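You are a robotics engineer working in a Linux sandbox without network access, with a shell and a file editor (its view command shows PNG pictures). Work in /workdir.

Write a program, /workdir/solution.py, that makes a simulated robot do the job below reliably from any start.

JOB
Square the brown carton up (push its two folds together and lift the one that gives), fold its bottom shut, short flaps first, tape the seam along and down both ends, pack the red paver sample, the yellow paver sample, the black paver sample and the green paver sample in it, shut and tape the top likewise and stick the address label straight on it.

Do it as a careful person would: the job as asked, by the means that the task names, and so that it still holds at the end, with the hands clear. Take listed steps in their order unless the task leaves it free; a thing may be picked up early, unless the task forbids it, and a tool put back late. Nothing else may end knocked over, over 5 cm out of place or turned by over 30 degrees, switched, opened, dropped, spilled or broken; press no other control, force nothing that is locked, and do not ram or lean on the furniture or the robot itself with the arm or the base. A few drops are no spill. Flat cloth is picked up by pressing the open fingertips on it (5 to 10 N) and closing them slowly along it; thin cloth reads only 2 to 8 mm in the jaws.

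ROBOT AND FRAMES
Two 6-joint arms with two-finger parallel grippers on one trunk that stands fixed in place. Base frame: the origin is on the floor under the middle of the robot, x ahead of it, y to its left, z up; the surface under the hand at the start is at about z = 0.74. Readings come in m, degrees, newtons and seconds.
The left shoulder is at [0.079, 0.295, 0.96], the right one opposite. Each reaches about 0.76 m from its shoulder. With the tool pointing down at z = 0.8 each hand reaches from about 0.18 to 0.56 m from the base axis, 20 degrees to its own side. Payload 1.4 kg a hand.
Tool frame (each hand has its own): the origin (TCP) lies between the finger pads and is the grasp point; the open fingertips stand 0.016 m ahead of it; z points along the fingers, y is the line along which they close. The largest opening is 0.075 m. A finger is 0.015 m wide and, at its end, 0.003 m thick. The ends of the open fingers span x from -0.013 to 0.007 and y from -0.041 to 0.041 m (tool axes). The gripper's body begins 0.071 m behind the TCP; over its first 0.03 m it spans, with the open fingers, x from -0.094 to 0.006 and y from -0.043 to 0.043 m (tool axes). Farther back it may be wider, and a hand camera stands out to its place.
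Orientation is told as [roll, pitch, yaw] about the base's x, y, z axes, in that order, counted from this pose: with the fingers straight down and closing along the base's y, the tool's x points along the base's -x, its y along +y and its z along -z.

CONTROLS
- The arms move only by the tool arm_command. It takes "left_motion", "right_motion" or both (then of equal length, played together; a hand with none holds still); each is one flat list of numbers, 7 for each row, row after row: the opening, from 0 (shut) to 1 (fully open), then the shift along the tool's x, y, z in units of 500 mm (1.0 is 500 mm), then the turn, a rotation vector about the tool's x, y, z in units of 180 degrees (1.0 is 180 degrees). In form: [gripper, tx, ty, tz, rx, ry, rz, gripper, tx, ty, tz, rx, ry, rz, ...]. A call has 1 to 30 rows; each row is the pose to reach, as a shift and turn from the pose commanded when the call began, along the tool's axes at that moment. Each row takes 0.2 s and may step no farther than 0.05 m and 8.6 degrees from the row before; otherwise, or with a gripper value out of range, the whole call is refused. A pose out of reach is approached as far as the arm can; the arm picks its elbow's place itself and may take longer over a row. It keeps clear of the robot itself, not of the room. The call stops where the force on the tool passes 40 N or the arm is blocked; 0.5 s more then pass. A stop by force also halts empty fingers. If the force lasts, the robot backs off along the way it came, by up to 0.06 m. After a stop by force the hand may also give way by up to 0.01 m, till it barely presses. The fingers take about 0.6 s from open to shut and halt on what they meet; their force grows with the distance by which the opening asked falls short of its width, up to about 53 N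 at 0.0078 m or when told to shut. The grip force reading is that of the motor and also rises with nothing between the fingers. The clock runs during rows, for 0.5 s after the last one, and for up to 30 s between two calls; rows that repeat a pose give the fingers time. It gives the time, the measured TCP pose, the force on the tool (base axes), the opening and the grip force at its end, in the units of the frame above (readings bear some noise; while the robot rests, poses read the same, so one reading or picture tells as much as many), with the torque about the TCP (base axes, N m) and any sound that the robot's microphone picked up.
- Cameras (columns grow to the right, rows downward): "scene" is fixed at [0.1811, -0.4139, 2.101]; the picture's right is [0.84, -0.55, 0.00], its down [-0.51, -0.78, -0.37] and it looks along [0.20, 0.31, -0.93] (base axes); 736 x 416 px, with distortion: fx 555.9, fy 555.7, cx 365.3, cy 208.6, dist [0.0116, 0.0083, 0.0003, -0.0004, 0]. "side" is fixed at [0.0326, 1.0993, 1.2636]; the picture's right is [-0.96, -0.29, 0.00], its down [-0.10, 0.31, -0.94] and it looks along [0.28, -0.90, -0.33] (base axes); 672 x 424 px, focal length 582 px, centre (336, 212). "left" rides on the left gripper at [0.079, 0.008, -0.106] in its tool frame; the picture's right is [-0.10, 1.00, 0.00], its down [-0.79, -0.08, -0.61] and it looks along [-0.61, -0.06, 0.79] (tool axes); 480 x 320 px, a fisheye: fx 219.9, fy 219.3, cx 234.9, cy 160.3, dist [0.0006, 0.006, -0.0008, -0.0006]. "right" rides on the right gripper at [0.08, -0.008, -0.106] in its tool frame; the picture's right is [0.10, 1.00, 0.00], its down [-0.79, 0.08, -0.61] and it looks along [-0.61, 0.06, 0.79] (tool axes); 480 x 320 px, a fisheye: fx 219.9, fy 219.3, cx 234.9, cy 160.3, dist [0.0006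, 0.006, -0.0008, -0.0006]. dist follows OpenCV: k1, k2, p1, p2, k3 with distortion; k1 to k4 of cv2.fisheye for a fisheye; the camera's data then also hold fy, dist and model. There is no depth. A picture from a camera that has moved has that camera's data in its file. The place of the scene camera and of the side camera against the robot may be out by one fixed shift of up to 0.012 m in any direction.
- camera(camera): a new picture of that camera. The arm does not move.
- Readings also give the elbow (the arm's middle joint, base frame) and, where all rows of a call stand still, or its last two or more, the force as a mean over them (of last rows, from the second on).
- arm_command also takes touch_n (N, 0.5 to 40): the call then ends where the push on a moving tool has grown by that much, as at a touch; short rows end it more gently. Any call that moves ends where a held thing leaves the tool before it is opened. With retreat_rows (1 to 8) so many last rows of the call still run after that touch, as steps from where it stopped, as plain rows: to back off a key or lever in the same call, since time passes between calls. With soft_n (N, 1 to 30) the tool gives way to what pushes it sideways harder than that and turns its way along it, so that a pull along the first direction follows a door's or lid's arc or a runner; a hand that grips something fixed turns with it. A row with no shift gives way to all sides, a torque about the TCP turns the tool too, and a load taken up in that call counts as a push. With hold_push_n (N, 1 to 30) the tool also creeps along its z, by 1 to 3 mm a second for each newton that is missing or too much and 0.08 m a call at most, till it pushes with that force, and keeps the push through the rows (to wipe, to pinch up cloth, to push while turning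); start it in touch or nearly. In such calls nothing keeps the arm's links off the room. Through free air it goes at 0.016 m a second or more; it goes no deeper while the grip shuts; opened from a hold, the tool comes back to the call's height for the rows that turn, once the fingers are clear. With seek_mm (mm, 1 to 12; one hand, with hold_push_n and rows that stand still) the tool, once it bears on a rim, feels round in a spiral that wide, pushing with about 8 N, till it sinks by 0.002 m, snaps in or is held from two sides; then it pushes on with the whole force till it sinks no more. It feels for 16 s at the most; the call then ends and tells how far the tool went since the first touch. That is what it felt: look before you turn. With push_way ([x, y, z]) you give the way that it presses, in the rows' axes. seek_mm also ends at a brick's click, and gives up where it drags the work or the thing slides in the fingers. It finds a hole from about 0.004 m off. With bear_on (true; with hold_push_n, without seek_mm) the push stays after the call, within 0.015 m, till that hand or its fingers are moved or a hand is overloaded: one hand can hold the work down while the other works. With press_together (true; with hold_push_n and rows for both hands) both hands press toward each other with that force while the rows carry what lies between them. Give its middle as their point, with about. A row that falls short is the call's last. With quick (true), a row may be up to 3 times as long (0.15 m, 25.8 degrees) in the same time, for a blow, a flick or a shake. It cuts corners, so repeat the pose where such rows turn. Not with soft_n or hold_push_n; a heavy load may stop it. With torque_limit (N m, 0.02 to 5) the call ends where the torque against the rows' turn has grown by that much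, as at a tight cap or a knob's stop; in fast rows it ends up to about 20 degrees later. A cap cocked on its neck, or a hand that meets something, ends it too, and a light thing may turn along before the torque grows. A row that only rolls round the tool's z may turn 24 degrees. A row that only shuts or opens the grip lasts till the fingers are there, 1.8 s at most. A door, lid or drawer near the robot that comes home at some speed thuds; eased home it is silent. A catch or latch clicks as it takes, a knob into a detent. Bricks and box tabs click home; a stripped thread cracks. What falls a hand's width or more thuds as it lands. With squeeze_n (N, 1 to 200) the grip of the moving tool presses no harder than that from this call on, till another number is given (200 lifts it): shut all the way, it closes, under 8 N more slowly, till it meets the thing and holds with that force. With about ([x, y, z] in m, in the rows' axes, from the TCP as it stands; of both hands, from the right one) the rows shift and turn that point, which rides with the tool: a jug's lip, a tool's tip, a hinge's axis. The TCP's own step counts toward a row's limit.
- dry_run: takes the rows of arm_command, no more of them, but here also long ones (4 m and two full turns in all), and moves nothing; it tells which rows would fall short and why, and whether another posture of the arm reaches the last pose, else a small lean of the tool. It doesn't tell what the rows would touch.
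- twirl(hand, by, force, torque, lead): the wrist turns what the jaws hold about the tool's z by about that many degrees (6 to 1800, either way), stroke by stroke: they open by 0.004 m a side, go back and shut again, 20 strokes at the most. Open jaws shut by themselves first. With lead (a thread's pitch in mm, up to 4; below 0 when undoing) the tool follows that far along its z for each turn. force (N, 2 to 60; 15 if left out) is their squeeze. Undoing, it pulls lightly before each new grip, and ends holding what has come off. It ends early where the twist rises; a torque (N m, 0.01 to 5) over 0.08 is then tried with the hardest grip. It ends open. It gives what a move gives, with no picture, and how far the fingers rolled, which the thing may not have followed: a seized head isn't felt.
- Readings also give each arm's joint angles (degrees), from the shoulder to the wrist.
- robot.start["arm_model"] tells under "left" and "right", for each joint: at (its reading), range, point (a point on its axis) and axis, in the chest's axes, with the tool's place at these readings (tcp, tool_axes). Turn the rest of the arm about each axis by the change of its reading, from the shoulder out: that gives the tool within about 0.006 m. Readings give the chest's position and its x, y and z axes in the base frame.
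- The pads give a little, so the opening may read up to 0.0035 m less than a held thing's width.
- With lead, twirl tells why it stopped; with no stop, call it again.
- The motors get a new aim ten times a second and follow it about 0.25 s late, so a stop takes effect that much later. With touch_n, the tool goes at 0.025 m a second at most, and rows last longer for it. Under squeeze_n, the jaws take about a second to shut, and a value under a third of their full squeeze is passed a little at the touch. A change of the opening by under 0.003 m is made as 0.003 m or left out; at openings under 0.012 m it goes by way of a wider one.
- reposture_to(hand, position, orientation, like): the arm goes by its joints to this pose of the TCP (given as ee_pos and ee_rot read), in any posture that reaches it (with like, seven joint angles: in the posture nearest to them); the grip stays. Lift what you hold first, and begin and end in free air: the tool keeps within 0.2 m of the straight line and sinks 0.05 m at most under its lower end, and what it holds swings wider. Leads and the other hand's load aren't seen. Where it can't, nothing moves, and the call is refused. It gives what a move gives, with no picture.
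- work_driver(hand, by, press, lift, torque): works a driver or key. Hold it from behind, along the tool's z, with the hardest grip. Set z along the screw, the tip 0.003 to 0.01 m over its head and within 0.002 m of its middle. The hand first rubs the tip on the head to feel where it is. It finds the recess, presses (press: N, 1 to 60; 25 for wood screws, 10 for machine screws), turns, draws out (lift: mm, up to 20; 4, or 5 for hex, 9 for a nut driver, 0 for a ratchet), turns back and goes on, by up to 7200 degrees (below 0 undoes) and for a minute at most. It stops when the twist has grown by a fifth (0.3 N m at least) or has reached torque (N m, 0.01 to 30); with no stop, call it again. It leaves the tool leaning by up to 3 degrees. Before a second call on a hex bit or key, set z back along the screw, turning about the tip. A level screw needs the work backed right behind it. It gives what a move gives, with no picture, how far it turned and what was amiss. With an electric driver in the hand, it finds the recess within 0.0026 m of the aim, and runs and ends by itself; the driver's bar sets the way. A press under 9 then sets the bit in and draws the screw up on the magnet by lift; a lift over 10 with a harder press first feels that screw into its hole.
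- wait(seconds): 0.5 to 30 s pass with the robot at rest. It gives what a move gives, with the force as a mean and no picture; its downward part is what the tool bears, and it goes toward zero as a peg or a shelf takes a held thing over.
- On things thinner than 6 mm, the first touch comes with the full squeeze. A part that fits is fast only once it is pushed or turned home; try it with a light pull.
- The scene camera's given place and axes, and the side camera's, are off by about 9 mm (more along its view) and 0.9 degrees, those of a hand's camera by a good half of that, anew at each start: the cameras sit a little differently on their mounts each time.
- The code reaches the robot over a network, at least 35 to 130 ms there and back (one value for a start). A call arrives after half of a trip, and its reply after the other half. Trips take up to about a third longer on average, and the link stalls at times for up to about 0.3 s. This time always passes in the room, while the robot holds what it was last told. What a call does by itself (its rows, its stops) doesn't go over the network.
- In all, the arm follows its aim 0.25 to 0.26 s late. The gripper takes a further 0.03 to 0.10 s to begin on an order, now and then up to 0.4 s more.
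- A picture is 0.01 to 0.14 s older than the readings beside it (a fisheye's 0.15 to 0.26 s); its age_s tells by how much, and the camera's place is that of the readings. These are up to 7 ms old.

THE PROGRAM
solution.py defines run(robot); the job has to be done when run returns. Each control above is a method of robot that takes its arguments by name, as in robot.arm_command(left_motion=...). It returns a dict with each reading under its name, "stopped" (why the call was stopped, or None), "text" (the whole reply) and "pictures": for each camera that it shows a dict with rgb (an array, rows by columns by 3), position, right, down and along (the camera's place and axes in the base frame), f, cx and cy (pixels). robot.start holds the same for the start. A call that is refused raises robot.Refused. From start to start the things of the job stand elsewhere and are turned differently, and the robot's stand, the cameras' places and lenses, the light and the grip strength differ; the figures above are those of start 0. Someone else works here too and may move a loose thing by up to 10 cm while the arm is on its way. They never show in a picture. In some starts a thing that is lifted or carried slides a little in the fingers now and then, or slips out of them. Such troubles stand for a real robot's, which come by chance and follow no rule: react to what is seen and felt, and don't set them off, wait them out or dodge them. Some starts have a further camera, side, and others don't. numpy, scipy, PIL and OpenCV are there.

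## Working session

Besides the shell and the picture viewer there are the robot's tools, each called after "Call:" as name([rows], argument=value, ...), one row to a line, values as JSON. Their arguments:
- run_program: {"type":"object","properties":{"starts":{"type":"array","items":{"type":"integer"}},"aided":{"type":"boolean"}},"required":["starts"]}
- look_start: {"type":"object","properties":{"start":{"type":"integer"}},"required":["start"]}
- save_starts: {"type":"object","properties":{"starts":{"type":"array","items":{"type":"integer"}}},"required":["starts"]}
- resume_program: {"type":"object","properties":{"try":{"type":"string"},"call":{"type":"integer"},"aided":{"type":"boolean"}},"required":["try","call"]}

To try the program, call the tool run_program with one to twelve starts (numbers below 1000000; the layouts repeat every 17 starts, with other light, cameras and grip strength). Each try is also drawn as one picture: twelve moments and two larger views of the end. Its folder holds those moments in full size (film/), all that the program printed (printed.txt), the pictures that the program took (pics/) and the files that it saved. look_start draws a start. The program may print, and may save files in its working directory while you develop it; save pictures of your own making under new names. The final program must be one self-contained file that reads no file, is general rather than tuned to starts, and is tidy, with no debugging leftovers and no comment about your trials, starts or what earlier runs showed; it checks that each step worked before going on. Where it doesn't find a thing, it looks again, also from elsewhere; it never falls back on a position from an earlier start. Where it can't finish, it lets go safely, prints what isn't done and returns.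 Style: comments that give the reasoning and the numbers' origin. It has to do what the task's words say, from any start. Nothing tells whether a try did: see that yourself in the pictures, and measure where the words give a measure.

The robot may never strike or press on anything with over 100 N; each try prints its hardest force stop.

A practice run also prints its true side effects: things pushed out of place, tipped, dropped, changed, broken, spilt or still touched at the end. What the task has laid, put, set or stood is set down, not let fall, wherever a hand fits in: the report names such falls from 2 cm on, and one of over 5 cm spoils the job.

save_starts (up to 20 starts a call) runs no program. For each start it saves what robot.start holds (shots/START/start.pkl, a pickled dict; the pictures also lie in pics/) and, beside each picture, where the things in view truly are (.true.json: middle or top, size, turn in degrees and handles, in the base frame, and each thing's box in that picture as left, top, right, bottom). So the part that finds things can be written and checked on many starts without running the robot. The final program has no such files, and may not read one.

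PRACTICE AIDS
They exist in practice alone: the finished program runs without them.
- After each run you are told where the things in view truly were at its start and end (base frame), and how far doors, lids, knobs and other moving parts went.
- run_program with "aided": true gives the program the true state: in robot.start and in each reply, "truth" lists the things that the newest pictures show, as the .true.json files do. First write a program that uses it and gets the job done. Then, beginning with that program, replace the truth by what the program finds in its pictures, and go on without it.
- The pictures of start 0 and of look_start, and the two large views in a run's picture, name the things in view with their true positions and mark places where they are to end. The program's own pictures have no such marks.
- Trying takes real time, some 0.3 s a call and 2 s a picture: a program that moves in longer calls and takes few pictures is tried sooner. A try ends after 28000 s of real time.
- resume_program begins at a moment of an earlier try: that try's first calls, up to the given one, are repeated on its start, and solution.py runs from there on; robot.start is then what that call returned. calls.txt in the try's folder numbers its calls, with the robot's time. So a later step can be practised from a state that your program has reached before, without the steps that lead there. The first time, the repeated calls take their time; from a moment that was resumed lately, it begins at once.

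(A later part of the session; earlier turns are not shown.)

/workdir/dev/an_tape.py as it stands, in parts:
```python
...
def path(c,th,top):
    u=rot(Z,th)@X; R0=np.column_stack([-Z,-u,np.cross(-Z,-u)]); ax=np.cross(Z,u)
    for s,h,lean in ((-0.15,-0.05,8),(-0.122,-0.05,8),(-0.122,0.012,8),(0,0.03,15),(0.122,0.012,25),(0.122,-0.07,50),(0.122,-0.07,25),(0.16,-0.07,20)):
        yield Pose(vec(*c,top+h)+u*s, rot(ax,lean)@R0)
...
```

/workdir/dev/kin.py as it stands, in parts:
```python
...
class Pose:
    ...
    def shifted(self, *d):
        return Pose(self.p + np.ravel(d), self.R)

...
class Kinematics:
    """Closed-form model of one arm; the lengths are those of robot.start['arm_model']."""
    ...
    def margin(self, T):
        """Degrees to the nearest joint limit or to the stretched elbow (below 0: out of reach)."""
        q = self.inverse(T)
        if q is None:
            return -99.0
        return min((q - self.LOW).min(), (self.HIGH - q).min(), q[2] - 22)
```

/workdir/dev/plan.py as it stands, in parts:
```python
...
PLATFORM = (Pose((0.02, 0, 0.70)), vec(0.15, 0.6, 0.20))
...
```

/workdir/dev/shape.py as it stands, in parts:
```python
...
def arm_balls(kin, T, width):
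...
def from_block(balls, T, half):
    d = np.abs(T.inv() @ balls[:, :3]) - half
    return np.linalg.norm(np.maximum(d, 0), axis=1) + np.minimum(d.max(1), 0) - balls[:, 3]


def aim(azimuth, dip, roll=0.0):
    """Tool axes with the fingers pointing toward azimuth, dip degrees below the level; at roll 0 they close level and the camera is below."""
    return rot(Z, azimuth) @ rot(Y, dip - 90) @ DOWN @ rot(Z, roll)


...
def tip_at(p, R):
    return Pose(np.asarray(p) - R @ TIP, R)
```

```bash
cd /workdir; cat dev/core.py dev/xh.py dev/shape.py
```

```text
from reg import *

PARK = vec(-75, 5, 90, 70, 90, 0)
SURVEY = {'left': [[-45, 12, 124, 49, 53, 52], [1, 39, 83, 58, 50, 63], [9, -11, 144, 18, 77, 111], [38, 5, 118, 35, 115, 50], [27, 22, 91, 52, 109, 26], [19, 42, 51, 81, 119, 41], [26, 12, 130, -9, 110, -83], [13, 34, 70, 73, 65, -105], [4, 44, 67, 78, 55, -88]],
          'right': [[-47, 17, 116, 41, 49, 42], [0, 7, 128, 36, 51, 86], [36, 19, 78, 82, 117, 49], [24, 25, 73, 62, 104, 33], [12, 33, 63, 71, 59, -37], [41, 0, 136, 21, 124, -109], [20, 0, 141, -2, 95, -107], [0, 35, 70, 71, 60, -112], [-20, 34, 81, 80, 75, -102]]}
FLEX = vec(0, 0.05, 0.05, 0.27, 0.1, 0.1)
PLAY = vec(0.16, 0.07, 0.07, 0.07, 0.07, 0.07)
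DRAG = vec(0.35, 0.7, 0.8, 1.4, 1.2, 1.3)
STIFF = vec(80, 80, 80, 10, 10, 10)
MARKS = np.array([[3.5, -40.1, 15.1], [3.5, 40.1, 15.1], [3.3, -62.3, -70.8], [4.0, 63.4, -63.2]]) / 1000


class Failed(Exception):
    pass


def weight_torque(kin, q, masses):
    T, P, A = kin.frames(q)
    tau = np.zeros(6)
    for j, m, c in masses(T, P):
        d = c - P[:j + 1]
        tau[:j + 1] += 9.81 * m * (A[:j + 1, 1] * d[:, 0] - A[:j + 1, 0] * d[:, 1])
    return tau


def link_masses(T, P):
    return ((1, 1.2, (P[1] + P[2]) / 2), (2, 0.9, (P[2] + P[3]) / 2), (3, 0.45, (P[3] + P[4]) / 2),
            (4, 0.4, P[4]), (5, 0.7, T @ vec(-0.044, 0, -0.09)))


def pushing(T, force, point):
    T = Pose(T.p, T.R)
    T.bears = (-np.asarray(force, float), point)
    return T


def steps(a, b, v=0.2, w=35):
    d, ang = a.gap(b)
    fa, fb = getattr(a, 'bears', None), getattr(b, 'bears', None)
    point = (fb or fa or (0, 0 * Z))[1]
    fa, fb = (f[0] if f else 0 * Z for f in (fa, fb))
    n = int(max(d / (v * 0.2), ang / (w * 0.2), np.linalg.norm(fb - fa) / 3)) + 1
    return [pushing(a.toward(b, t), -fa - t * (fb - fa), point) for t in np.arange(1, n + 1) / n]


def through(start, poses, v=0.2, w=35):
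    out = []
    for T in poses:
        out += steps(out[-1] if out else start, T, v, w)
    return out


class Arm:
    def __init__(self, side, reading):
        self.side, self.kin = side, Kinematics(side)
        self.offset, self.base, self.mount = np.zeros(6), Pose(), None
        self.opening = 1.0
        self.load = (0.0, vec(0, 0, 0))
        self.bias, self.lead = np.zeros(6), np.zeros(6)
        self.read(reading)
        self.cmd = self.motor
        self.goal = self.at

    def read(self, r):
        s = self.side
        if s + '_ee_pos' in r:
            self.motor = Pose(r[s + '_ee_pos'], rpy_to_R(r[s + '_ee_rot']))
            q = self.kin.inverse(self.motor)
            rough = np.array(r[s + '_joint angles'])[[0, 1, 3, 4, 5, 6]]
            self.q = rough if q is None or np.abs(q - rough).max() > 0.3 else (q + rough) / 2
            self.force, self.torque = np.array(r[s + '_ft_force']), np.array(r[s + '_ft_torque'])
            self.width, self.squeeze = r[s + '_grip_width'], r[s + '_grasp_force']

    def load_torque(self, q, push=None):
        T, P, A = self.kin.frames(q)
        tau = np.zeros(6)
        for force, point in ((-9.81 * self.load[0] * Z, self.load[1]), push or (0 * Z, 0 * Z)):
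            tau += (np.cross(T @ point - P, force) * A).sum(1)
        return tau

    def bend(self, q):
        return self.offset + FLEX * (weight_torque(self.kin, q, link_masses) + self.load_torque(q))

    def pose_of(self, q):
        return self.base @ self.kin.forward(q + self.bend(q))

    @property
    def at(self):
        return self.pose_of(self.q)

    def joints_for(self, T):
        q = self.kin.inverse(self.base.inv() @ T)
        return None if q is None else q - self.bend(q)

    def margin(self, T):
        q = self.kin.inverse(self.base.inv() @ T)
        if q is None:
            return -99.0
        q = q - self.offset
        return min((q - self.kin.LOW).min(), (self.kin.HIGH - q).min(), q[2] - 22)

    def line(self, *poses, v=0.2, w=35):
        return through(self.goal, poses, v, w)

    def swing(self, T, v=0.2, w=35, start=None):
        q0, q1 = self.joints_for(start or self.goal), self.joints_for(T)
        if q1 is None:
            raise Failed('the %s hand cannot reach %s' % (self.side, T))
        P = [self.pose_of(q0 + (q1 - q0) * t) for t in np.linspace(0, 1, 9)]
        d, ang = np.max([a.gap(b) for a, b in zip(P, P[1:])], 0) * 8
        n = int(max(d / (v * 0.2), ang / (w * 0.2))) + 1
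        return [self.pose_of(q0 + (q1 - q0) * (i + 1) / n) for i in range(n)]

    def motor_rows(self, path, rest):
        """Poses to command so that the hand truly follows the path."""
        last = self.joints_for(self.goal)
        rows = []
        for T in path + [path[-1]] * rest:
            q = self.joints_for(T)
            if q is None:
                raise Failed('the %s hand cannot reach %s' % (self.side, T))
            if last is not None:
                self.lead = np.clip(self.lead + 3 * (q - last), -DRAG, DRAG)
            if rest and len(rows) == len(path) + rest - 1:
                self.lead = np.zeros(6)
            last = q
            q = q + self.lead + self.bias - np.degrees(self.load_torque(q, getattr(T, 'bears', None)) / STIFF)
            q = np.clip(q, np.maximum(self.kin.LOW + 0.3, [-999, -999, 17, -999, -999, -999]), self.kin.HIGH - 0.3)
            rows.append(self.kin.forward(q))
        return rows


class Rig:
    def __init__(self, robot):
        self.robot = robot
        self.left, self.right = Arm('left', robot.start), Arm('right', robot.start)
        self.arms = (self.left, self.right)
        self.scene_pose = None

    def call(self, name, **kw):
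        r = getattr(self.robot, name)(**kw)
        for a in self.arms:
            a.read(r)
        return r

    def move(self, paths, rest=2, **kw):
        n = max(len(p) for p in paths.values())
        rows = {a: a.motor_rows(list(p) + [p[-1]] * (n - len(p)), rest) for a, p in paths.items()}
        # split any row that steps farther than the controller allows
        fine = {a: [] for a in rows}
        for i in range(n + rest):
            before = {a: fine[a][-1] if fine[a] else a.cmd for a in rows}
            d, ang = np.max([before[a].gap(rows[a][i]) for a in rows], 0)
            k = int(max(d / 0.048, ang / 8.3)) + 1
            for a in rows:
                fine[a] += [before[a].toward(rows[a][i], (j + 1) / k) for j in range(k)]
        total = len(next(iter(fine.values())))
        size = -(-total // -(-total // 30))
        for i in range(0, total, size):
            motion = {}
            for a, p in fine.items():
                D = [a.cmd.inv() @ T for T in p[i:i + size]]
                motion[a.side + '_motion'] = [float(x) for T in D for x in (a.opening, *(T.p / 0.5), *(rotvec(T.R) / np.pi))]
            r = self.call('arm_command', **motion, **kw)
            if r['stopped']:
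                for a in fine:
                    a.cmd, a.goal, a.lead = a.motor, a.at, np.zeros(6)
                return r['stopped']
            for a, p in fine.items():
                a.cmd = p[i:i + size][-1]
        for a, p in paths.items():
            a.goal = p[-1]

    def go(self, arm, *poses, v=0.2, w=35, **kw):
        return self.move({arm: arm.line(*poses, v=v, w=w)}, **kw)

    def jump(self, arm, T, **kw):
        return self.move({arm: arm.swing(T)}, **kw)

    def grip(self, arm, opening, rows=3, **kw):
        arm.opening = opening
        return self.move({arm: [arm.goal] * rows}, rest=0, **kw)

    def trim(self, *arms, tol=0.0015, tries=2):
        """Take out what friction and load left between the goal and the hand (free air only)."""
        for _ in range(tries):
            off = [a for a in arms if a.at.gap(a.goal)[0] > tol or a.at.gap(a.goal)[1] > 1.0]
            if not off:
                return
            for a in off:
                e = a.joints_for(a.goal) - a.q
                a.lead = np.clip(4 * e, -DRAG, DRAG)
                a.bias += e - np.clip(e, -DRAG, DRAG)
            self.move({a: [a.goal] * 2 for a in off})

    def resync(self, arm):
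        T = arm.kin.forward(arm.joints_for(arm.goal) - np.degrees(arm.load_torque(arm.q) / STIFF))
        self.call('reposture_to', hand=arm.side, position=[float(x) for x in T.p], orientation=[float(x) for x in R_to_rpy(T.R)])
        arm.cmd, arm.bias, arm.lead = T, np.zeros(6), np.zeros(6)

    def look(self, camera):
        p = Picture(self.call('camera', camera=camera)['pictures'][camera])
        for a in self.arms:
            if a.side == camera:
                p.q, p.lag = a.q, np.tanh((a.q - a.kin.inverse(a.cmd)) / 0.3)
                if a.mount is None:
                    a.mount = a.motor.inv() @ p.pose
                p.pose = a.pose_of(a.q + PLAY * p.lag) @ a.mount
        if camera == 'scene' and self.scene_pose:
            p.pose = self.scene_pose
        return p

    def park(self, *arms):
        self.move({a: a.swing(a.pose_of(PARK)) for a in arms or self.arms})


def finger_marks(pictures):
    """Pixels of the two fingertips and the fingers' two outer corners; the hand stays put in its own pictures."""
    g = np.percentile(np.array([p.rgb.max(-1) for p in pictures], np.float32), 85, axis=0)
    g = cv2.resize(g.astype(np.float32), None, fx=4, fy=4, interpolation=cv2.INTER_CUBIC)
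    dark, light = np.median(g[1080:1200, 760:1160]), np.median(g[200:400, 500:1400])
    n, lab = cv2.connectedComponents((g < 0.55 * dark + 0.45 * light).astype(np.uint8))
    hand = lab == np.bincount(lab[1080:1200, 760:1160].ravel(), minlength=n)[1:].argmax() + 1
    v, u = np.nonzero(hand[:1100])
    marks = []
    for side, dv, du in ((-1, 1, 0), (1, 1, 0), (-1, 0, 1), (1, 0, 1)):
        half = (u - 940) * side > 0
        s = (-dv * v + du * side * u)[half]
        top = s > s.max() - 4
        marks.append((u[half][top].mean(), v[half][top].mean()))
    return (np.array(marks) + 0.5) / 4 - 0.5


def level_hit(T, rays, z=TABLE):
    d = rays @ T.R.T
    return (T.p + d * ((z - T.p[2]) / d[:, 2])[:, None])[:, :2]


def calibrate(rig, scene, shots):
    """Fit the scene camera's pose and each arm's joint zeros, base and camera mount to the pictures."""
    grid = Grid()
    ref = texture(scene, grid)[0]
    given = scene.pose
    mounts = {a: a.mount for a in rig.arms}
    marks = {a: shots[a][0].local_rays(finger_marks(shots[a])) for a in rig.arms}
    spread = np.r_[[0.009] * 3, [0.012] * 3, np.tile(np.r_[0.008, 0.015, 0.015, [0.04] * 3, [0.006] * 3, [0.008] * 3, 0.012, 0.012, 0.006, 0.004, 0.006], 2)]

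    def apply(z):
        x = z * spread
        for a, y in zip(rig.arms, (x[6:23], x[23:])):
            a.offset, a.mount = np.degrees(y[:6]), nudged(mounts[a], y[6:12])
            a.base = Pose().turned(X, np.degrees(y[15]), a.kin.base).turned(Y, np.degrees(y[16]) - 0.5, a.kin.base).shifted(y[12:15])
        return nudged(given, x[:6])

    def camera_pose(a, p):
        return a.pose_of(p.q + PLAY * p.lag) @ a.mount

    def misses(z):
        S = apply(z)
        return [level_hit(camera_pose(a, p), rays) - level_hit(S, seen) for a, p, rays, seen in pairs]

    def residual(z):
        out = [m.ravel() / 0.006 for m in misses(z)]
        for a in rig.arms:
            d = a.mount.inv() @ (MARKS if a is rig.right else MARKS[[1, 0, 3, 2]] * [1, -1, 1])
            out.append((d / np.linalg.norm(d, axis=1)[:, None] - marks[a]).ravel() / 0.002)
        return np.concatenate(out + [z])

    z = np.zeros(len(spread))
    for final in (False, True):
        scene.pose = apply(z)
        ref = texture(scene, grid)[0]
        pairs = []
        for a in rig.arms:
            for p in shots[a]:
                found = locate(p, ref, grid, camera_pose(a, p), final)
                if found and len(found[1]) >= 20:
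                    pick = np.random.default_rng(0).permutation(len(found[1]))[:60]
                    pairs.append((a, p, p.local_rays(found[1][pick]), scene.local_rays(scene.project(found[2][pick]))))
        for _ in range(3):
            z = least_squares(residual, z, max_nfev=4, loss='soft_l1', f_scale=2.0).x
            rms = np.array([np.sqrt((m ** 2).mean()) for m in misses(z)])
            if rms.max() < 0.003:
                break
            pairs.pop(rms.argmax())
    rig.scene_pose = scene.pose = apply(z)
    for a in rig.arms:
        a.goal = a.pose_of(a.kin.inverse(a.cmd))
        for p in shots[a]:
            p.pose = camera_pose(a, p)
    return [sum(p[0] is a for p in pairs) for a in rig.arms], rms


def survey(rig):
    rig.park()
    for a in rig.arms:
        rig.resync(a)
    scene = rig.look('scene')
    shots = {a: [] for a in rig.arms}
    for i in range(9):
        rig.move({a: a.swing(a.pose_of(vec(*SURVEY[a.side][i]))) for a in rig.arms})
        for a in rig.arms:
            shots[a].append(rig.look(a.side))
    rig.park()
    return scene, shots, calibrate(rig, scene, shots)
"""experiment helpers"""
from plan import *
from dbg import *
def body():
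    a, b = (thing('brown carton ' + k) for k in ('left wall', 'right wall'))
    if not (a and b): return None
    a, b = a['centre'], b['centre']; d = np.subtract(b, a); c = (np.add(a, b)) / 2
    return Pose((c[0], c[1], 0.74), rot(Z, np.degrees(np.arctan2(d[1], d[0]))))
def bs():
    b = body()
    return b and '(%.3f %.3f %.0f)' % (b.p[0], b.p[1], np.degrees(np.arctan2(b.R[1, 0], b.R[0, 0])))
def arc(B, H, n, a, R3, r=0.05, w=0.0, off=0.005, f=0.0):
    d = 0.11 if n % 180 == 0 else 0.075
    P = Pose(R=rot(Z, n)) @ Pose((d, 0, H), rot(Y, -a))
    return pushing(B @ tip_at(P @ vec(off, w, r), R3), B.R @ P.R @ vec(-f, 0, 0), TIP)
def rel(B, a):
    return f"{a.side[0]} tip{(B.inv() @ (a.at @ TIP) * 1000).round()} err{(B.R.T @ (a.at.p - a.goal.p) * 1000).round()} F{(B.R.T @ a.force).round()}"
from core import *


def hand_balls(width):
    """The hand as balls (x, y, z, radius) in its tool frame."""
    h = width / 2
    finger = [(-0.003, 0.002, 0.012, 0.004), (-0.004, 0.003, -0.005, 0.006), (-0.002, 0.007, -0.03, 0.007), (-0.025, 0.007, -0.03, 0.007),
              (-0.004, 0.013, -0.06, 0.011), (-0.04, 0.012, -0.055, 0.011), (-0.08, 0.013, -0.07, 0.011)]
    balls = [(x, s * (h + y), z, r) for x, y, z, r in finger for s in (-1, 1)]
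    balls += [(x, y, -0.086, 0.015) for x in (-0.009, -0.044, -0.079) for y in (-0.03, 0, 0.03)]
    balls += [(-0.044, 0, -0.125, 0.033), (-0.044, 0, -0.166, 0.042), (0.083, 0, -0.112, 0.02), (0.05, 0, -0.115, 0.01), (0.02, 0, -0.115, 0.012)]
    return np.array(balls)


def placed(T, balls):
    return np.c_[T @ balls[:, :3], balls[:, 3]]


def arm_balls(kin, T, width):
    q = kin.inverse(T)
    if q is None:
        return placed(T, hand_balls(width))
    P = kin.frames(q)[1]
    links = [(*(a + t * (b - a)), 0.042) for a, b in ((P[1], P[2]), (P[2], P[3])) for t in np.linspace(0.15, 1, 6)]
    return np.r_[placed(T, hand_balls(width)), links]


GUN_BALLS = np.array([(0, 0, z, 0.013) for z in (-0.014, 0.014)] + [(-0.105 + 0.03 * np.cos(a), 0.06 + 0.03 * np.sin(a), 0, 0.03) for a in np.arange(8) * np.pi / 4]
                     + [(x, 0.033, 0, 0.018) for x in np.linspace(-0.28, -0.17, 5)] + [(-0.04, 0.018, z, 0.018) for z in (-0.012, 0.012)])


def between(a, b):
    return (np.linalg.norm(a[:, None, :3] - b[:, :3], axis=-1) - a[:, None, 3] - b[:, 3]).min()


def from_block(balls, T, half):
    d = np.abs(T.inv() @ balls[:, :3]) - half
    return np.linalg.norm(np.maximum(d, 0), axis=1) + np.minimum(d.max(1), 0) - balls[:, 3]


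def aim(azimuth, dip, roll=0.0):
    """Tool axes with the fingers pointing toward azimuth, dip degrees below the level; at roll 0 they close level and the camera is below."""
    return rot(Z, azimuth) @ rot(Y, dip - 90) @ DOWN @ rot(Z, roll)


TIP = vec(-0.003, 0, 0.014)


def tip_at(p, R):
    return Pose(np.asarray(p) - R @ TIP, R)
```

```bash
cd /workdir; cat dev/dbg.py dev/plan.py dev/kin.py dev/mont.py
```

```text
"""Development helpers: logging, picture saving, checkpoints."""
import pickle, time, os, traceback
import cv2, numpy as np
np.set_printoptions(precision=3, suppress=True, linewidth=200)
S = dict(n=0, t=0.0, truth=None, t0=time.time(), npic=0, tag='')
def say(*a):
    with open('log.txt', 'a') as f: print(f"[{S['n']}|{S['t']:.0f}]", *a, file=f)
class Spy:
    def __init__(self, robot):
        self._r = robot; self.start = robot.start; self.Refused = robot.Refused; S['truth'] = robot.start.get('truth')
    def __getattr__(self, name):
        def f(**kw):
            r = getattr(self._r, name)(**kw); S['n'] += 1
            S['t'] = r.get('time_s', S['t']); S['truth'] = r.get('truth', S['truth']); S['last'] = r
            odd = [f'{k}: {v}' for k, v in r.items() if k not in ('text', 'truth', 'pictures', 'time_s', 'taken') and v and not any(w in k for w in ('mean force', 'stops so far', 'stopped in', '_ee_', '_ft_', '_grip_w', '_grasp_f', 'joint', 'elbow', 'chest'))]
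            if odd: say('ODD', name, odd)
            with open('trace.txt', 'a') as g: print(S['n'], name, {k: v for k, v in kw.items() if 'motion' not in k}, r['text'].replace('\n', '; '), file=g)
            for c, p in r.get('pictures', {}).items():
                n = f"p{S['n']:03d}_{S['tag']}_{c}"
                cv2.imwrite(n + '.png', p['rgb'][..., ::-1])
                pickle.dump(({k: v for k, v in p.items() if k != 'rgb'}, S['truth']), open(n + '.pk', 'wb'))
            return r
        return f
def snap(rig, tag, *cams):
    S['tag'] = tag
    out = [rig.look(c) for c in cams or ('scene', 'side')]
    S['tag'] = ''
    return out
def thing(name):
    t = [t for t in S['truth'] or [] if t['name'] == name]
    return t[0] if t else None
def angles():
    return ' '.join(f"{''.join(w[0] for w in t['name'].split()[2:])if 'back b' not in t['name'] else 'Kbf'}={t['now']:.0f}".replace('btf', 'Ktf') for t in sorted(S['truth'] or [], key=lambda t: t['name'][-8:]) if 'now' in t)
def carton():
    t = thing('brown carton'); i = thing('brown carton inside')
    return f"carton {t and (t['centre'], t['yaw'], t['tilt'])} in {i and (i.get('top', i.get('centre')), i['yaw'])} | {angles()}"
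def state(a):
    return f"{a.side[0]} at{a.at} err{((a.at.p - a.goal.p) * 1000).round(1)} {a.at.gap(a.goal)[1]:.1f}d F{a.force.round(0)} w{a.width * 1000:.1f}"
def checkpoint(name, obj):
    rig = obj if hasattr(obj, 'robot') else obj.rig
    r, rig.robot = rig.robot, None
    pickle.dump((S['n'], obj), open(f'ck_{name}.pkl', 'wb')); rig.robot = r
    say('checkpoint', name, 'call', S['n'], 'real', round(time.time() - S['t0']))
def restore(run, name, robot):
    S['n'], obj = pickle.load(open(f'/workdir/runs/{run}/ck_{name}.pkl', 'rb'))
    rig = obj if hasattr(obj, 'robot') else obj.rig
    rig.robot = robot; S['obj'] = obj
    return obj
def guarded(f):
    def run(robot):
        try: f(Spy(robot))
        except Exception:
            say(traceback.format_exc()[-900:]); print(traceback.format_exc()[-200:])
            if 'obj' in S: checkpoint('crash', S['obj'])
        say('end real', round(time.time() - S['t0']))
    return run
def cam_pose(arm, eye, target, free=lambda T: True):
    """A reachable hand pose whose camera sits at eye and sees target in the upper middle of its picture."""
    from kin import Pose, unit, rot, X, Z
    best = None
    z = unit(np.asarray(target) - eye)
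    x0 = unit(np.cross(z, Z + 0.01 * X))
    for a in range(0, 360, 10):
        x = rot(z, a) @ x0
        for tilt in (10, 20):
            C = Pose(eye, np.column_stack([x, np.cross(z, x), z])).turned(x, -tilt)
            T = C @ arm.mount.inv()
            if arm.margin(T) > 2 and free(T):
                s = min(arm.margin(T), 10) - abs(arm.joints_for(T)[5]) * 0.02
                if best is None or s > best[0]: best = s, T

def torques(a):
    """Joint deflection (deg) and joint torque from the reported wrench."""
    q = a.kin.inverse(a.cmd)
    return (a.q - q), a.kin.jacobian(a.q).T @ np.r_[a.force, a.torque]

def wall():
    t = [t['now'] if 'back wall' not in t['name'] else 180 - t['now'] for t in S['truth'] if 'wall' in t['name'] and 'now' in t]
    c = thing('brown carton')
    return t and round(t[0], 1), c and (c['centre'], c['yaw'], c['tilt'])
def truth_blocks(T=None):
    from kin import Pose, rot, Z
    return [(t['name'], Pose(t['centre'], rot(Z, t['yaw'])), np.array(t['size']) / 2) for t in T or S['truth'] if 'size' in t and 'centre' in t and 'carton' not in t['name']]
def clear(arm, T, blocks):
    from shape import arm_balls, from_block
    b = arm_balls(arm.kin, T, arm.opening * 0.075)
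    return min((round(float(from_block(b, P, h).min()), 3), n) for n, P, h in blocks), int(arm.margin(T))
from shape import *

PLATFORM = (Pose((0.02, 0, 0.70)), vec(0.15, 0.6, 0.20))


def body_balls(arm, Q):
    """Centres (postures x balls x 3) and radii of the hand, its load and the two long links."""
    p, R, P, _ = arm.kin.chain(np.atleast_2d(Q) + arm.offset)
    hand = np.r_[hand_balls(arm.opening * 0.075), getattr(arm, 'carried', np.zeros((0, 4)))]
    t = np.linspace(0.15, 1, 6)[:, None]
    links = [P[:, [i]] + t * (P[:, [i + 1]] - P[:, [i]]) for i in (1, 2)]
    centres = np.concatenate([p[:, None] + hand[:, :3] @ R.transpose(0, 2, 1), *links], 1)
    return arm.base @ centres, np.r_[hand[:, 3], [0.042] * 12]


def clearance(arm, Q, blocks, other=None):
    C, r = body_balls(arm, Q)
    gap = C[..., 2] - TABLE
    for T, half in blocks:
        d = np.abs((C - T.p) @ T.R) - half
        gap = np.minimum(gap, np.linalg.norm(np.maximum(d, 0), axis=-1) + np.minimum(d.max(-1), 0))
    if other:
        D, s = body_balls(other, other.q)
        d2 = (C * C).sum(-1)[..., None] + (D[0] * D[0]).sum(-1) - 2 * C @ D[0].T
        gap = np.minimum(gap, (np.sqrt(np.maximum(d2, 0)) - s).min(-1) - 0.02)
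    return (gap - r).min(-1)


def route(arm, T, blocks, other=None, room=0.028):
    """Joint-space corners of a way to T that keeps `room` from everything, less only near its two ends."""
    q0, q1 = arm.joints_for(arm.goal), arm.joints_for(T)
    if q1 is None:
        raise Failed('the %s hand cannot reach %s' % (arm.side, T))
    c0, c1 = clearance(arm, [q0, q1], blocks, other)
    reach = vec(0.4, 0.45, 0.35, 0.25, 0.2, 0.1) * np.pi / 180      # metres that a degree moves the hand
    far = lambda a, b: np.linalg.norm((a - b) * reach, axis=-1)

    def free(a, b):
        Q = np.linspace(a, b, int(far(a, b) / 0.012) + 2)
        need = np.minimum(room, np.minimum(c0 + 0.15 * far(Q, q0), c1 + 0.15 * far(Q, q1)) - 0.003)
        return (clearance(arm, Q, blocks, other) >= need).all()

    if free(q0, q1):
        return [q1]
    rng = np.random.default_rng(0)
    n = 1200
    V = q0 + np.clip(rng.uniform(-0.3, 1.3, (n, 1)), 0, 1) * (q1 - q0) + rng.normal(0, 1, (n, 6)) * rng.choice([6, 12, 25], (n, 1))
    V = V[((V > np.maximum(arm.kin.LOW, [-999, -999, 22, -999, -999, -999]) + 6) & (V < arm.kin.HIGH - 6)).all(1)]
    V = V[clearance(arm, V, blocks, other) > room]
    V = V[np.argsort(far(V, q0) + far(V, q1))][:250]
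    outs, ins = [], []
    for v in V:
        a, b = free(q0, v), free(v, q1)
        if a and b:
            return [v, q1]
        outs += [v] * int(a)
        ins += [v] * int(b)
    pairs = sorted(((a, b) for a in outs for b in ins), key=lambda p: far(q0, p[0]) + far(*p) + far(p[1], q1))
    for a, b in pairs[:300]:
        if free(a, b):
            return [a, b, q1]
    raise Failed('the %s hand finds no free way to %s' % (arm.side, T))


def way(rig, arm, T, blocks):
    other = rig.left if arm is rig.right else rig.right
    path = []
    for q in route(arm, T, blocks + [PLATFORM], other):
        path += arm.swing(arm.pose_of(q), start=path[-1] if path else None)
    return path[:-1] + [T]


def travel(rig, arm, T, blocks, *then, v=0.1):
    return rig.move({arm: way(rig, arm, T, blocks) + through(T, then, v)})
import numpy as np
from scipy.spatial.transform import Rotation as Rot

X, Y, Z = np.eye(3)
DOWN = np.diag([-1.0, 1.0, -1.0])   # tool axes at roll = pitch = yaw = 0


def vec(*a):
    return np.array(a, float)


def unit(v):
    return np.asarray(v, float) / np.linalg.norm(v)


def rot(axis, deg):
    x, y, z = unit(axis)
    K = np.array([[0, -z, y], [z, 0, -x], [-y, x, 0]])
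    a = np.radians(deg)
    return np.eye(3) + np.sin(a) * K + (1 - np.cos(a)) * K @ K


def spin(i, deg):
    """Turns about the i-th axis, for any number of angles."""
    a, j, k = np.radians(deg), (i + 1) % 3, (i + 2) % 3
    R = np.zeros(np.shape(a) + (3, 3))
    R[..., i, i], R[..., j, j], R[..., k, k], R[..., k, j], R[..., j, k] = 1, np.cos(a), np.cos(a), np.sin(a), -np.sin(a)
    return R


def rotvec(R):
    return Rot.from_matrix(R).as_rotvec()


def from_rotvec(w):
    return Rot.from_rotvec(w).as_matrix()


def rpy_to_R(rpy):
    return Rot.from_euler('xyz', rpy, degrees=True).as_matrix() @ DOWN


def R_to_rpy(R):
    return Rot.from_matrix(R @ DOWN).as_euler('xyz', degrees=True)


def wrap(deg, period=360.0):
    return (deg + period / 2) % period - period / 2


class Pose:
    def __init__(self, p=(0, 0, 0), R=np.eye(3)):
        self.p, self.R = np.array(p, float), np.array(R, float)

    def __matmul__(self, o):
        if isinstance(o, Pose):
            return Pose(self.p + self.R @ o.p, self.R @ o.R)
        return np.asarray(o, float) @ self.R.T + self.p

    def inv(self):
        return Pose(-self.R.T @ self.p, self.R.T)

    def shifted(self, *d):
        return Pose(self.p + np.ravel(d), self.R)

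    def along(self, *d):
        return Pose(self.p + self.R @ np.ravel(d), self.R)

    def turned(self, axis, deg, about=None):
        R = rot(axis, deg)
        c = self.p if about is None else np.asarray(about, float)
        return Pose(c + R @ (self.p - c), R @ self.R)

    def toward(self, o, t):
        return Pose(self.p + t * (o.p - self.p), from_rotvec(t * rotvec(o.R @ self.R.T)) @ self.R)

    def gap(self, o):
        return np.linalg.norm(o.p - self.p), np.degrees(np.linalg.norm(rotvec(o.R @ self.R.T)))

    def __repr__(self):
        return '(%.4f %.4f %.4f | %.1f %.1f %.1f)' % (*self.p, *R_to_rpy(self.R))


class Kinematics:
    """Closed-form model of one arm; the lengths are those of robot.start['arm_model']."""
    SHOULDER, UPPER, FORE, FORE_UP, WRIST, HAND, HAND_X = 0.02, 0.264, 0.245, 0.06, 0.074, 0.1663, 0.044
    LOW = vec(-148, -88, 2, -88, 2, -118)
    HIGH = vec(173, 118, 175, 88, 178, 118)

    def __init__(self, side):
        self.s = -1.0 if side == 'left' else 1.0    # the left arm's readings are mirrored
        self.base = vec(0.06, -0.3 * self.s, 0.96)

    def chain(self, q):
        """For any number of postures: the tool's place and axes, and a point and the axis of every joint."""
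        s, q = self.s, np.moveaxis(np.asarray(q, float), -1, 0)
        R1 = spin(2, s * q[0])
        R2 = R1 @ spin(1, q[1])
        R3 = R2 @ spin(1, q[2] - 90)
        R4 = R3 @ spin(1, q[3])
        R5 = R4 @ spin(2, -s * (q[4] - 90))
        R6 = R5 @ spin(0, s * q[5]) @ spin(1, 90.0)
        p2 = self.base + R1[..., 0] * self.SHOULDER
        p3 = p2 + R2[..., 2] * self.UPPER
        p4 = p3 + R3 @ vec(self.FORE, 0, self.FORE_UP)
        p5 = p4 + R4[..., 0] * self.WRIST
        points = np.stack([self.base + 0 * p2, p2, p3, p4, p5, p5], -2)
        axes = np.stack([s * R1[..., 2], R1[..., 1], R1[..., 1], R1[..., 1], -s * R4[..., 2], s * R5[..., 0]], -2)
        return p5 + R6 @ vec(self.HAND_X, 0, self.HAND), R6, points, axes

    def frames(self, q):
        p, R, points, axes = self.chain(q)
        return Pose(p, R), points, axes

    def forward(self, q):
        return self.frames(q)[0]

    def jacobian(self, q):
        tool, points, axes = self.frames(q)
        return np.vstack([np.cross(axes, tool.p - points).T, axes.T])

    def inverse(self, T):
        """Joint angles (elbow up), or None where the wrist is out of reach; limits are not applied."""
        s = self.s
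        w = T @ vec(-self.HAND_X, 0, -self.HAND) - self.base
        a1 = np.degrees(np.arctan2(w[1], w[0]))
        R1 = rot(Z, a1)
        z = R1.T @ T.R[:, 2]
        a5 = np.degrees(np.arcsin(np.clip(z[1], -1, 1)))
        pitch = np.degrees(np.arctan2(-z[2], z[0]))
        pitch = wrap(pitch - 45) + 45
        R5 = R1 @ rot(Y, pitch) @ rot(Z, a5)
        y = R5.T @ T.R[:, 1]
        a6 = np.degrees(np.arctan2(y[2], y[1]))
        r = np.hypot(w[0], w[1]) - self.SHOULDER - self.WRIST * np.cos(np.radians(pitch))
        h = w[2] + self.WRIST * np.sin(np.radians(pitch))
        fore = np.hypot(self.FORE, self.FORE_UP)
        d = np.hypot(r, h)
        c = (d * d - self.UPPER ** 2 - fore ** 2) / (2 * self.UPPER * fore)
        if abs(c) > 1:
            return None
        bend = np.arccos(c)
        q2 = np.degrees(np.arctan2(r, h) - np.arctan2(fore * np.sin(bend), self.UPPER + fore * c))
        q3 = np.degrees(bend + np.arctan2(self.FORE_UP, self.FORE))
        return vec(s * a1, q2, q3, pitch + 90 - q2 - q3, 90 - s * a5, s * a6)

    def margin(self, T):
        """Degrees to the nearest joint limit or to the stretched elbow (below 0: out of reach)."""
        q = self.inverse(T)
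        if q is None:
            return -99.0
        return min((q - self.LOW).min(), (self.HIGH - q).min(), q[2] - 22)
#!/usr/bin/env python3
"""mont.py out cols scale files... (file may be name:x0,y0,x1,y1)"""
import sys, cv2, numpy as np, os
out, cols, sc = sys.argv[1], int(sys.argv[2]), float(sys.argv[3])
ims = []
for f in sys.argv[4:]:
    n, _, c = f.partition(':')
    a = cv2.imread(n)
    if c:
        x0, y0, x1, y1 = map(int, c.split(',')); a = a[y0:y1, x0:x1]
    a = cv2.resize(a, None, fx=sc, fy=sc, interpolation=cv2.INTER_CUBIC if sc > 1 else cv2.INTER_AREA)
    cv2.putText(a, os.path.basename(n)[:-4], (3, 13), cv2.FONT_HERSHEY_SIMPLEX, 0.45, (0, 255, 255), 1, cv2.LINE_AA)
    ims.append(a)
H = max(i.shape[0] for i in ims); W = max(i.shape[1] for i in ims)
rows = -(-len(ims) // cols)
m = np.zeros((H * rows, W * cols, 3), np.uint8)
for j, i in enumerate(ims):
    m[(j // cols) * H:(j // cols) * H + i.shape[0], (j % cols) * W:(j % cols) * W + i.shape[1]] = i
cv2.imwrite(out, m)
```

```bash
cd /workdir; ls runs/033_start9 runs/036_start9 | head -60; cat runs/033_start9/log.txt; cat runs/033_start9/solution.py; cat dev/x_stand.py; python dev/mont.py v/a.png 2 1.0 start0/pics/000_scene.png start0/pics/000_side.png
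```

```text
runs/033_start9:
calls.txt
ck_n0.pkl
ck_near.pkl
ck_shut.pkl
film
film.png
log.txt
p173_pinched_left.pk
p173_pinched_left.png
p177_n45_left.pk
p177_n45_left.png
p179_n90_left.pk
p179_n90_left.png
p182_out_left.pk
p182_out_left.png
p185_shut_left.pk
p185_shut_left.png
p187_alone_left.pk
p187_alone_left.png
p188_alone_right.pk
p188_alone_right.png
p189_alone_side.pk
p189_alone_side.png
p190_alone_scene.pk
p190_alone_scene.png
pics
printed.txt
solution.py
trace.txt

runs/036_start9:
calls.txt
ck_near.pkl
ck_shut.pkl
film
film.png
log.txt
p178_n20_left.pk
p178_n20_left.png
p180_n35_left.pk
p180_n35_left.png
p182_n90_left.pk
p182_n90_left.png
p185_out_left.pk
p185_out_left.png
p188_shut_left.pk
p188_shut_left.png
p190_alone_left.pk
p190_alone_left.png
p191_alone_right.pk
p191_alone_right.png
p192_alone_side.pk
p192_alone_side.png
p193_alone_scene.pk
p193_alone_scene.png
pics
printed.txt
solution.py
trace.txt
[167|248] l at(0.3931 0.0678 0.9708 | -0.2 -51.9 -57.2) err[-1.5  0.1 -1.5] 0.5d F[-2.  1.  0.] w2.7
[173|264] pinched l tip[-72.  69. 167.] err[ 2. -2.  2.] F[-3.  1.  8.] r tip[ 69. -13. 167.] err[ 4. -3. -3.] F[ 1. -2.  1.] bw=93 lw=87 rw=87 rbf=99 lbf=107 Kbf=43 fbf=-1 rtf=-0 ltf=0 (0.369 -0.047 -57)
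[175|271] checkpoint n0 call 175 real 79
[177|274] n45 l tip[-74.  72. 167.] err[-0.  1.  2.] F[-3.  6.  8.] r tip[-24. -57. 209.] err[  1. -17.  -4.] F[ 3. -9.  8.] bw=93 lw=87 rw=87 fbf=29 lbf=107 Kbf=44 rbf=98 ltf=0 Ktf=3 (0.377 -0.043 -54)
[179|276] n90 l tip[-89.  94. 166.] err[-14.  22.   0.] F[-5.  9.  8.] r tip[-28. -32. 198.] err[ -3. -12.  21.] F[  5. -14.  26.] bw=93 lw=87 fbf=29 lbf=106 Kbf=45 rbf=98 ltf=0 Ktf=13 ftf=-21 None
[179|276] checkpoint near call 179 real 103
[182|281] out l tip[-94.  55. 259.] err[-19.  25. -13.] F[-0.  4. -2.] r tip[-10. -66. 129.] err[ 14. -44. -45.] F[ 1. -3.  4.] bw=90 lw=90 lbf=84 Kbf=11 fbf=25 rbf=83 ftf=-8 ltf=-0 Ktf=1 None
[185|288] shut l tip[-91.  -6. 137.] err[-29.  -3. -39.] F[1. 0. 4.] r tip[-11. -67. 127.] err[ 13. -45. -46.] F[ 0. -1.  3.] bw=90 lw=90 lbf=134 fbf=14 Kbf=18 rbf=81 ltf=8 ftf=-7 Ktf=1 None
[187|290] alone l tip[-110.  -11.  127.] err[-48.  -8. -48.] F[1. 0. 3.] r tip[  3. -69. 234.] err[-0.  0.  1.] F[-1.  0.  1.] bw=90 lw=90 lbf=131 fbf=10 rbf=79 Kbf=18 ltf=2 ftf=-6 Ktf=1 None
[190|290] checkpoint shut call 190 real 148
[190|290] end real 148
import sys
sys.path.insert(0, '/workdir/dev')
from xh import *
@guarded
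def run(robot):
    rig = restore('030_start9', 'shorts', robot); L, R = rig.arms
    B = Pose((0.379, -0.046, 0.74), rot(Z, -57)); H = 0.171
    A = lambda *a, **k: arc(B, H, *a, **k)
    blk = [(B @ Pose((0, 0, 0.123)), vec(0.112, 0.08, 0.125))]
    def see(tag, cam='left'):
        snap(rig, tag, cam); say(tag, rel(B, L), rel(B, R), angles(), bs())
    def fork(b, z=-0.007, y=0.003, f=0):
        return pushing(B @ (Pose((0, 0.072, H - 0.007), rot(X, b)) @ tip_at(vec(-0.074, y + 0.003, z + 0.007), aim(0, 38, 0))), vec(0, 0, -f), TIP)
    L.opening = 0.6; R.opening = 0
    travel(rig, L, fork(0, 0.11, 0), blk, fork(0, 0.055, 0)); rig.grip(L, 0); say(state(L))
    RD = aim(120, 70, -15)
    travel(rig, R, A(0, 40, RD, 0.045, -0.01).shifted(0, 0, 0.07), blk, A(0, 50, RD, 0.045, -0.01))
    rig.grip(L, 0.17)
    rig.move({L: L.line(fork(0, 0.02, f=1), fork(0, f=4), v=0.05), R: R.line(A(0, 75, RD, 0.045, -0.01, f=1), A(0, 98, RD, 0.045, -0.01, f=3), v=0.05)})
    rig.go(L, fork(45, f=5), w=15)
    L.opening = 0; rig.go(L, fork(45, -0.005, -0.003, f=5), v=0.01); see('pinched')
    RN = aim(120, 45, 55); N = lambda a, r=0.055, **k: A(-90, a, RN, r, -0.025, **k)
    rig.go(R, A(0, 80, RD, 0.045, -0.01), A(0, 80, RD, 0.045, -0.01).shifted(0, 0, 0.09), v=0.12)
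    travel(rig, R, N(0, off=0.035), blk, N(0, off=0.018))
    checkpoint('n0', rig)
    def hold(f): return pushing(fork(45, -0.005, -0.003), B.R @ vec(0, -f, -5), TIP)
    rig.move({R: R.line(*[N(a, f=f) for a, f in ((0, 2), (12, 6), (25, 6), (45, 5))], v=0.04), L: L.line(hold(3), hold(6), hold(6.1), hold(6), hold(6.1), hold(4))}); see('n45')
    rig.move({R: R.line(*[N(a, f=f) for a, f in ((60, 5), (75, 5), (90, 6), (90, 12))], v=0.04), L: L.line(hold(0))}); see('n90')
    checkpoint('near', rig)
    rig.grip(L, 0.2)
    rig.go(L, fork(25, 0.01, f=0), fork(25, 0.11), v=0.1); see('out')
    L.opening = 0.7; RS = aim(0, 45, 0)
    def straddle(a, r=0.05, off=0.004, f=0):
        return pushing(A(90, a, RS, r, 0.06, off).shifted(B.R @ vec(0, -0.028, 0.003)), B.R @ rot(X, a) @ vec(0, -f, 0), TIP)
    rig.go(L, straddle(20, 0.11, 0.025), straddle(20, off=0.02), v=0.1)
    rig.go(L, *[straddle(a, f=f) for a, f in ((25, 1), (45, 5), (60, 5), (75, 5), (90, 6))], straddle(90, f=14), v=0.04); see('shut')
    rig.go(R, R.goal.along(0, 0, -0.08), v=0.1); see('alone'); snap(rig, 'alone', 'right', 'side', 'scene')
    checkpoint('shut', rig)
import sys
sys.path.insert(0, '/workdir/dev')
from shape import *
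from dbg import *
def pose():
    t = {k: thing('brown carton ' + k) for k in ('left wall', 'right wall', 'back wall', 'left top flap', 'left bottom flap')}
    return ' '.join(f"{''.join(w[0] for w in k.split())}{v['centre']}" for k, v in t.items() if v), angles()
@guarded
def run(robot):
    rig = restore('016_start9', 'sq', robot); L, R = rig.arms
    B0 = Pose((0.413, -0.074, 0.74), rot(Z, -84)).along(0.011, 0, 0)
    B1 = Pose((0.43, -0.11, 0.74), rot(Z, -60))
    def hand(ph, pitch, bend=None, lift=0.0):
        a = np.radians(ph); bend = pitch - ph if bend is None else bend
        B = B0.toward(B1, ph / 90).shifted(0, 0, 0.077 * np.cos(a) + 0.123 * np.sin(a) + lift)
        p = rot(X, -ph) @ (vec(-0.035, -0.048, 0.075) + rot(X, -bend) @ vec(0, -0.055, 0))
        return B @ Pose(p, rot(X, -pitch) @ rot(Z, -50) @ aim(90, 0, 90))
    L.opening = 0.8
    T = hand(0, 30, 0, 0.008)
    rig.jump(L, T.along(0, 0, -0.07).shifted(0, 0, 0.03)); rig.go(L, T.along(0, 0, -0.06), T, v=0.1); say(state(L))
    snap(rig, 'in', 'side', 'left')
    L.opening = 0.3; rig.go(L, hand(0, 30, 18), v=0.05)
    L.opening = 0; rig.go(L, hand(0, 30), v=0.03); say(state(L))
    snap(rig, 'grip', 'side', 'left'); say(pose())
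    rig.go(L, hand(15, 42), hand(30, 55, lift=0.005), hand(45, 66, lift=0.01), hand(60, 77, lift=0.01), v=0.1); say(state(L))
    snap(rig, 'mid', 'side', 'left'); say(pose())
    rig.go(L, hand(75, 88, lift=0.015), hand(90, 97, lift=0.025), hand(90, 90, lift=0), v=0.08); say(state(L))
    snap(rig, 'down', 'side', 'left'); say(pose())
    rig.grip(L, 0.4); rig.go(L, L.goal.along(0, 0, -0.08))
    snap(rig, 'free', 'left'); say(pose())
    rig.park(); snap(rig, 'stood'); say(carton())
    checkpoint('stood', rig)
```

View /workdir/v/a.png

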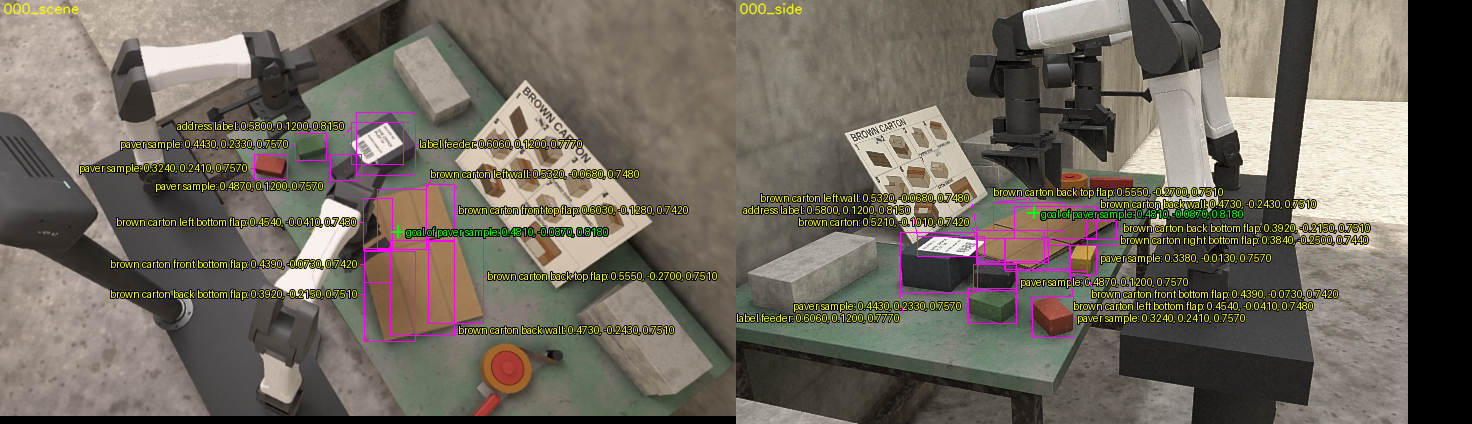

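```bash
cd /workdir; cat > dev/an_m.py <<'E'
import sys; sys.path.insert(0,'/workdir/dev')
from plan import *
KL, KR = Kinematics('left'), Kinematics('right')
def flap(n, a, H):
    d = 0.11 if n % 180 == 0 else 0.075
    return Pose(R=rot(Z, n)) @ Pose((d, 0, H), rot(Y, -a)) @ Pose(R=rot(Z, -n))
BOXES = [(x, y, w) for x, y in ((0.41, -0.06), (0.41, -0.14), (0.46, -0.06), (0.46, -0.14)) for w in (-65, -50)]
def rate(K, f, Hs=(0.171, 0.10), boxes=BOXES):
    out = []
    for H in Hs:
        for x, y, w in boxes:
            B = Pose((x, y, 0.74), rot(Z, w)); Ts = [B @ T for T in f(H)]
            m = min(K.margin(T) for T in Ts); c = min(from_block(arm_balls(K, T, 0.01), *PLATFORM).min() for T in Ts)
            out.append('%3d%s' % (m, '*' if c < 0.015 else ' '))
    return ''.join(out)
if __name__ == '__main__':
    print(BOXES)
    for dip in (30, 40, 55, 70):
        for x in (-0.06,):
            print('L near pinch', dip, x, rate(KL, lambda H: [flap(-90, a, H) @ Pose((x, 0, 0.05), aim(0, dip, 0)) for a in (0, 25, 50)]))
    for dip in (30, 38, 50):
        print('L far fork  ', dip, '     ', rate(KL, lambda H: [flap(90, a, H) @ tip_at((-0.074, 0, 0), aim(0, dip, 0)) for a in (0, 25, 50)]))
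    for dip in (30, 38, 50):
        print('L near fork ', dip, '     ', rate(KL, lambda H: [flap(-90, a, H) @ tip_at((-0.074, 0, 0), aim(0, dip, 0)) for a in (0, 25, 50)]))
    for dip in (40, 55, 70):
        for roll in (0, 180):
            print('R far pinch ', dip, '%5d' % roll, rate(KR, lambda H: [flap(90, a, H) @ Pose((0.06, 0, 0.05), aim(180, dip, roll)) for a in (0, 25, 50)]))
    for R3, nm in ((aim(180, 75, 180), '180,75,180'), (aim(180, 75, 0), '180,75,0'), (aim(120, 75, -15), '120,75,-15'), (aim(150, 75, -30), '150,75,-30'), (aim(120, 80, 0), '120,80,0')):
        for n in (90, -90):
            print('R push', nm, n, rate(KR, lambda H: [tip_at(flap(n, a, H) @ vec(0.05, 0, 0.055), R3).shifted(0, 0, z) for a, z in ((45, 0.04), (100, 0))]))
E
python dev/an_m.py
```

```text
[(0.41, -0.06, -65), (0.41, -0.06, -50), (0.41, -0.14, -65), (0.41, -0.14, -50), (0.46, -0.06, -65), (0.46, -0.06, -50), (0.46, -0.14, -65), (0.46, -0.14, -50)]
L near pinch 30 -0.06  32  41  40  53  29  46  37  55  32  37  40  41  29  45  37  48 
L near pinch 40 -0.06  29  43  35  51  27  40  33  47  29  43  35  51  27  40  33  47 
L near pinch 55 -0.06  30  37  32  42  21  35  18  39  30  37  32  42  30  35  31  40 
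L near pinch 70 -0.06  -1  28 -99   8 -99  17 -99 -99  13  35   6  32 -99  31 -99  14 
L far fork   30        31  29  44  44  41  37  47  49  20  20  28  31  26  24  33  34 
L far fork   38        35  35  49  52  45  43  58  58  31  32  39  46  36  37  44  48 
L far fork   50        44  47  60  44  53  55  49  49  40  43  56  44  49  51  58  49 
L near fork  30        33  30* 43  44* 30  40  39  51  27  24* 41  30* 30  32  39  36 
L near fork  38        30  38  38  51  28  44  35  52  30  35  38  44  28  44  35  51 
L near fork  50        30  41  34  48  28  38  32  44  30  41  34  48  28  38  32  44 
R far pinch  40     0 -99 -99 -99 -99 -99 -99 -99 -99 -99 -99 -20 -99 -99 -99 -99 -99 
R far pinch  40   180 -99 -99 -99 -99 -99 -99 -99 -99 -99 -99 -99 -99 -99 -99 -99 -99 
R far pinch  55     0 -99 -99 -99 -99 -99 -99 -99 -99  -1 -99  -1 -99 -99 -99 -99 -99 
R far pinch  55   180 -99 -99 -99 -99 -99 -99 -99 -99  -4 -99  -7 -99 -99 -99 -99 -99 
R far pinch  70     0 -99 -99 -14 -99 -99 -99 -99 -99   3 -99   7  -2 -99 -99 -99 -99 
R far pinch  70   180 -99 -99 -99 -99 -99 -99 -99 -99   2 -99   3 -99 -99 -99 -99 -99 
R push 180,75,180 90 -99 -99 -13 -99 -99 -99 -99 -99   6 -99   6  -4 -99 -99 -99 -99 
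R push 180,75,180 -90   1  -9   0  -9  -8 -99  -8 -99  17   8  15   7  10  -4   8  -2 
R push 180,75,0 90 -99 -99 -10 -21 -99 -99 -99 -99   5  -3   8   2 -99 -99  -4 -99 
R push 180,75,0 -90   0  -6   0  -6  -9 -99  -6 -15  17  10  16   1  10   1  10   0 
R push 120,75,-15 90   6   0  10   6 -99 -99  -2 -99  25  20  27  23  14   5  20  14 
R push 120,75,-15 -90  17  13  17  12  11   5  13   7  33  29  33  29  28  23  29  24 
R push 150,75,-30 90   2  -6   4  -1 -99 -99  -8 -99  20  14  20   5  10  -1  13   3 
R push 150,75,-30 -90  12   6  10   1   6  -1   6   0  28  14  19   1  23  11  17   0 
R push 120,80,0 90 -99 -99   1  -3 -99 -99 -99 -99  15  10  20  16 -99 -99   9   2 
R push 120,80,0 -90   9   6  11   8   1  -5   5   0  26  23  27  24  20  15  22  18 
```

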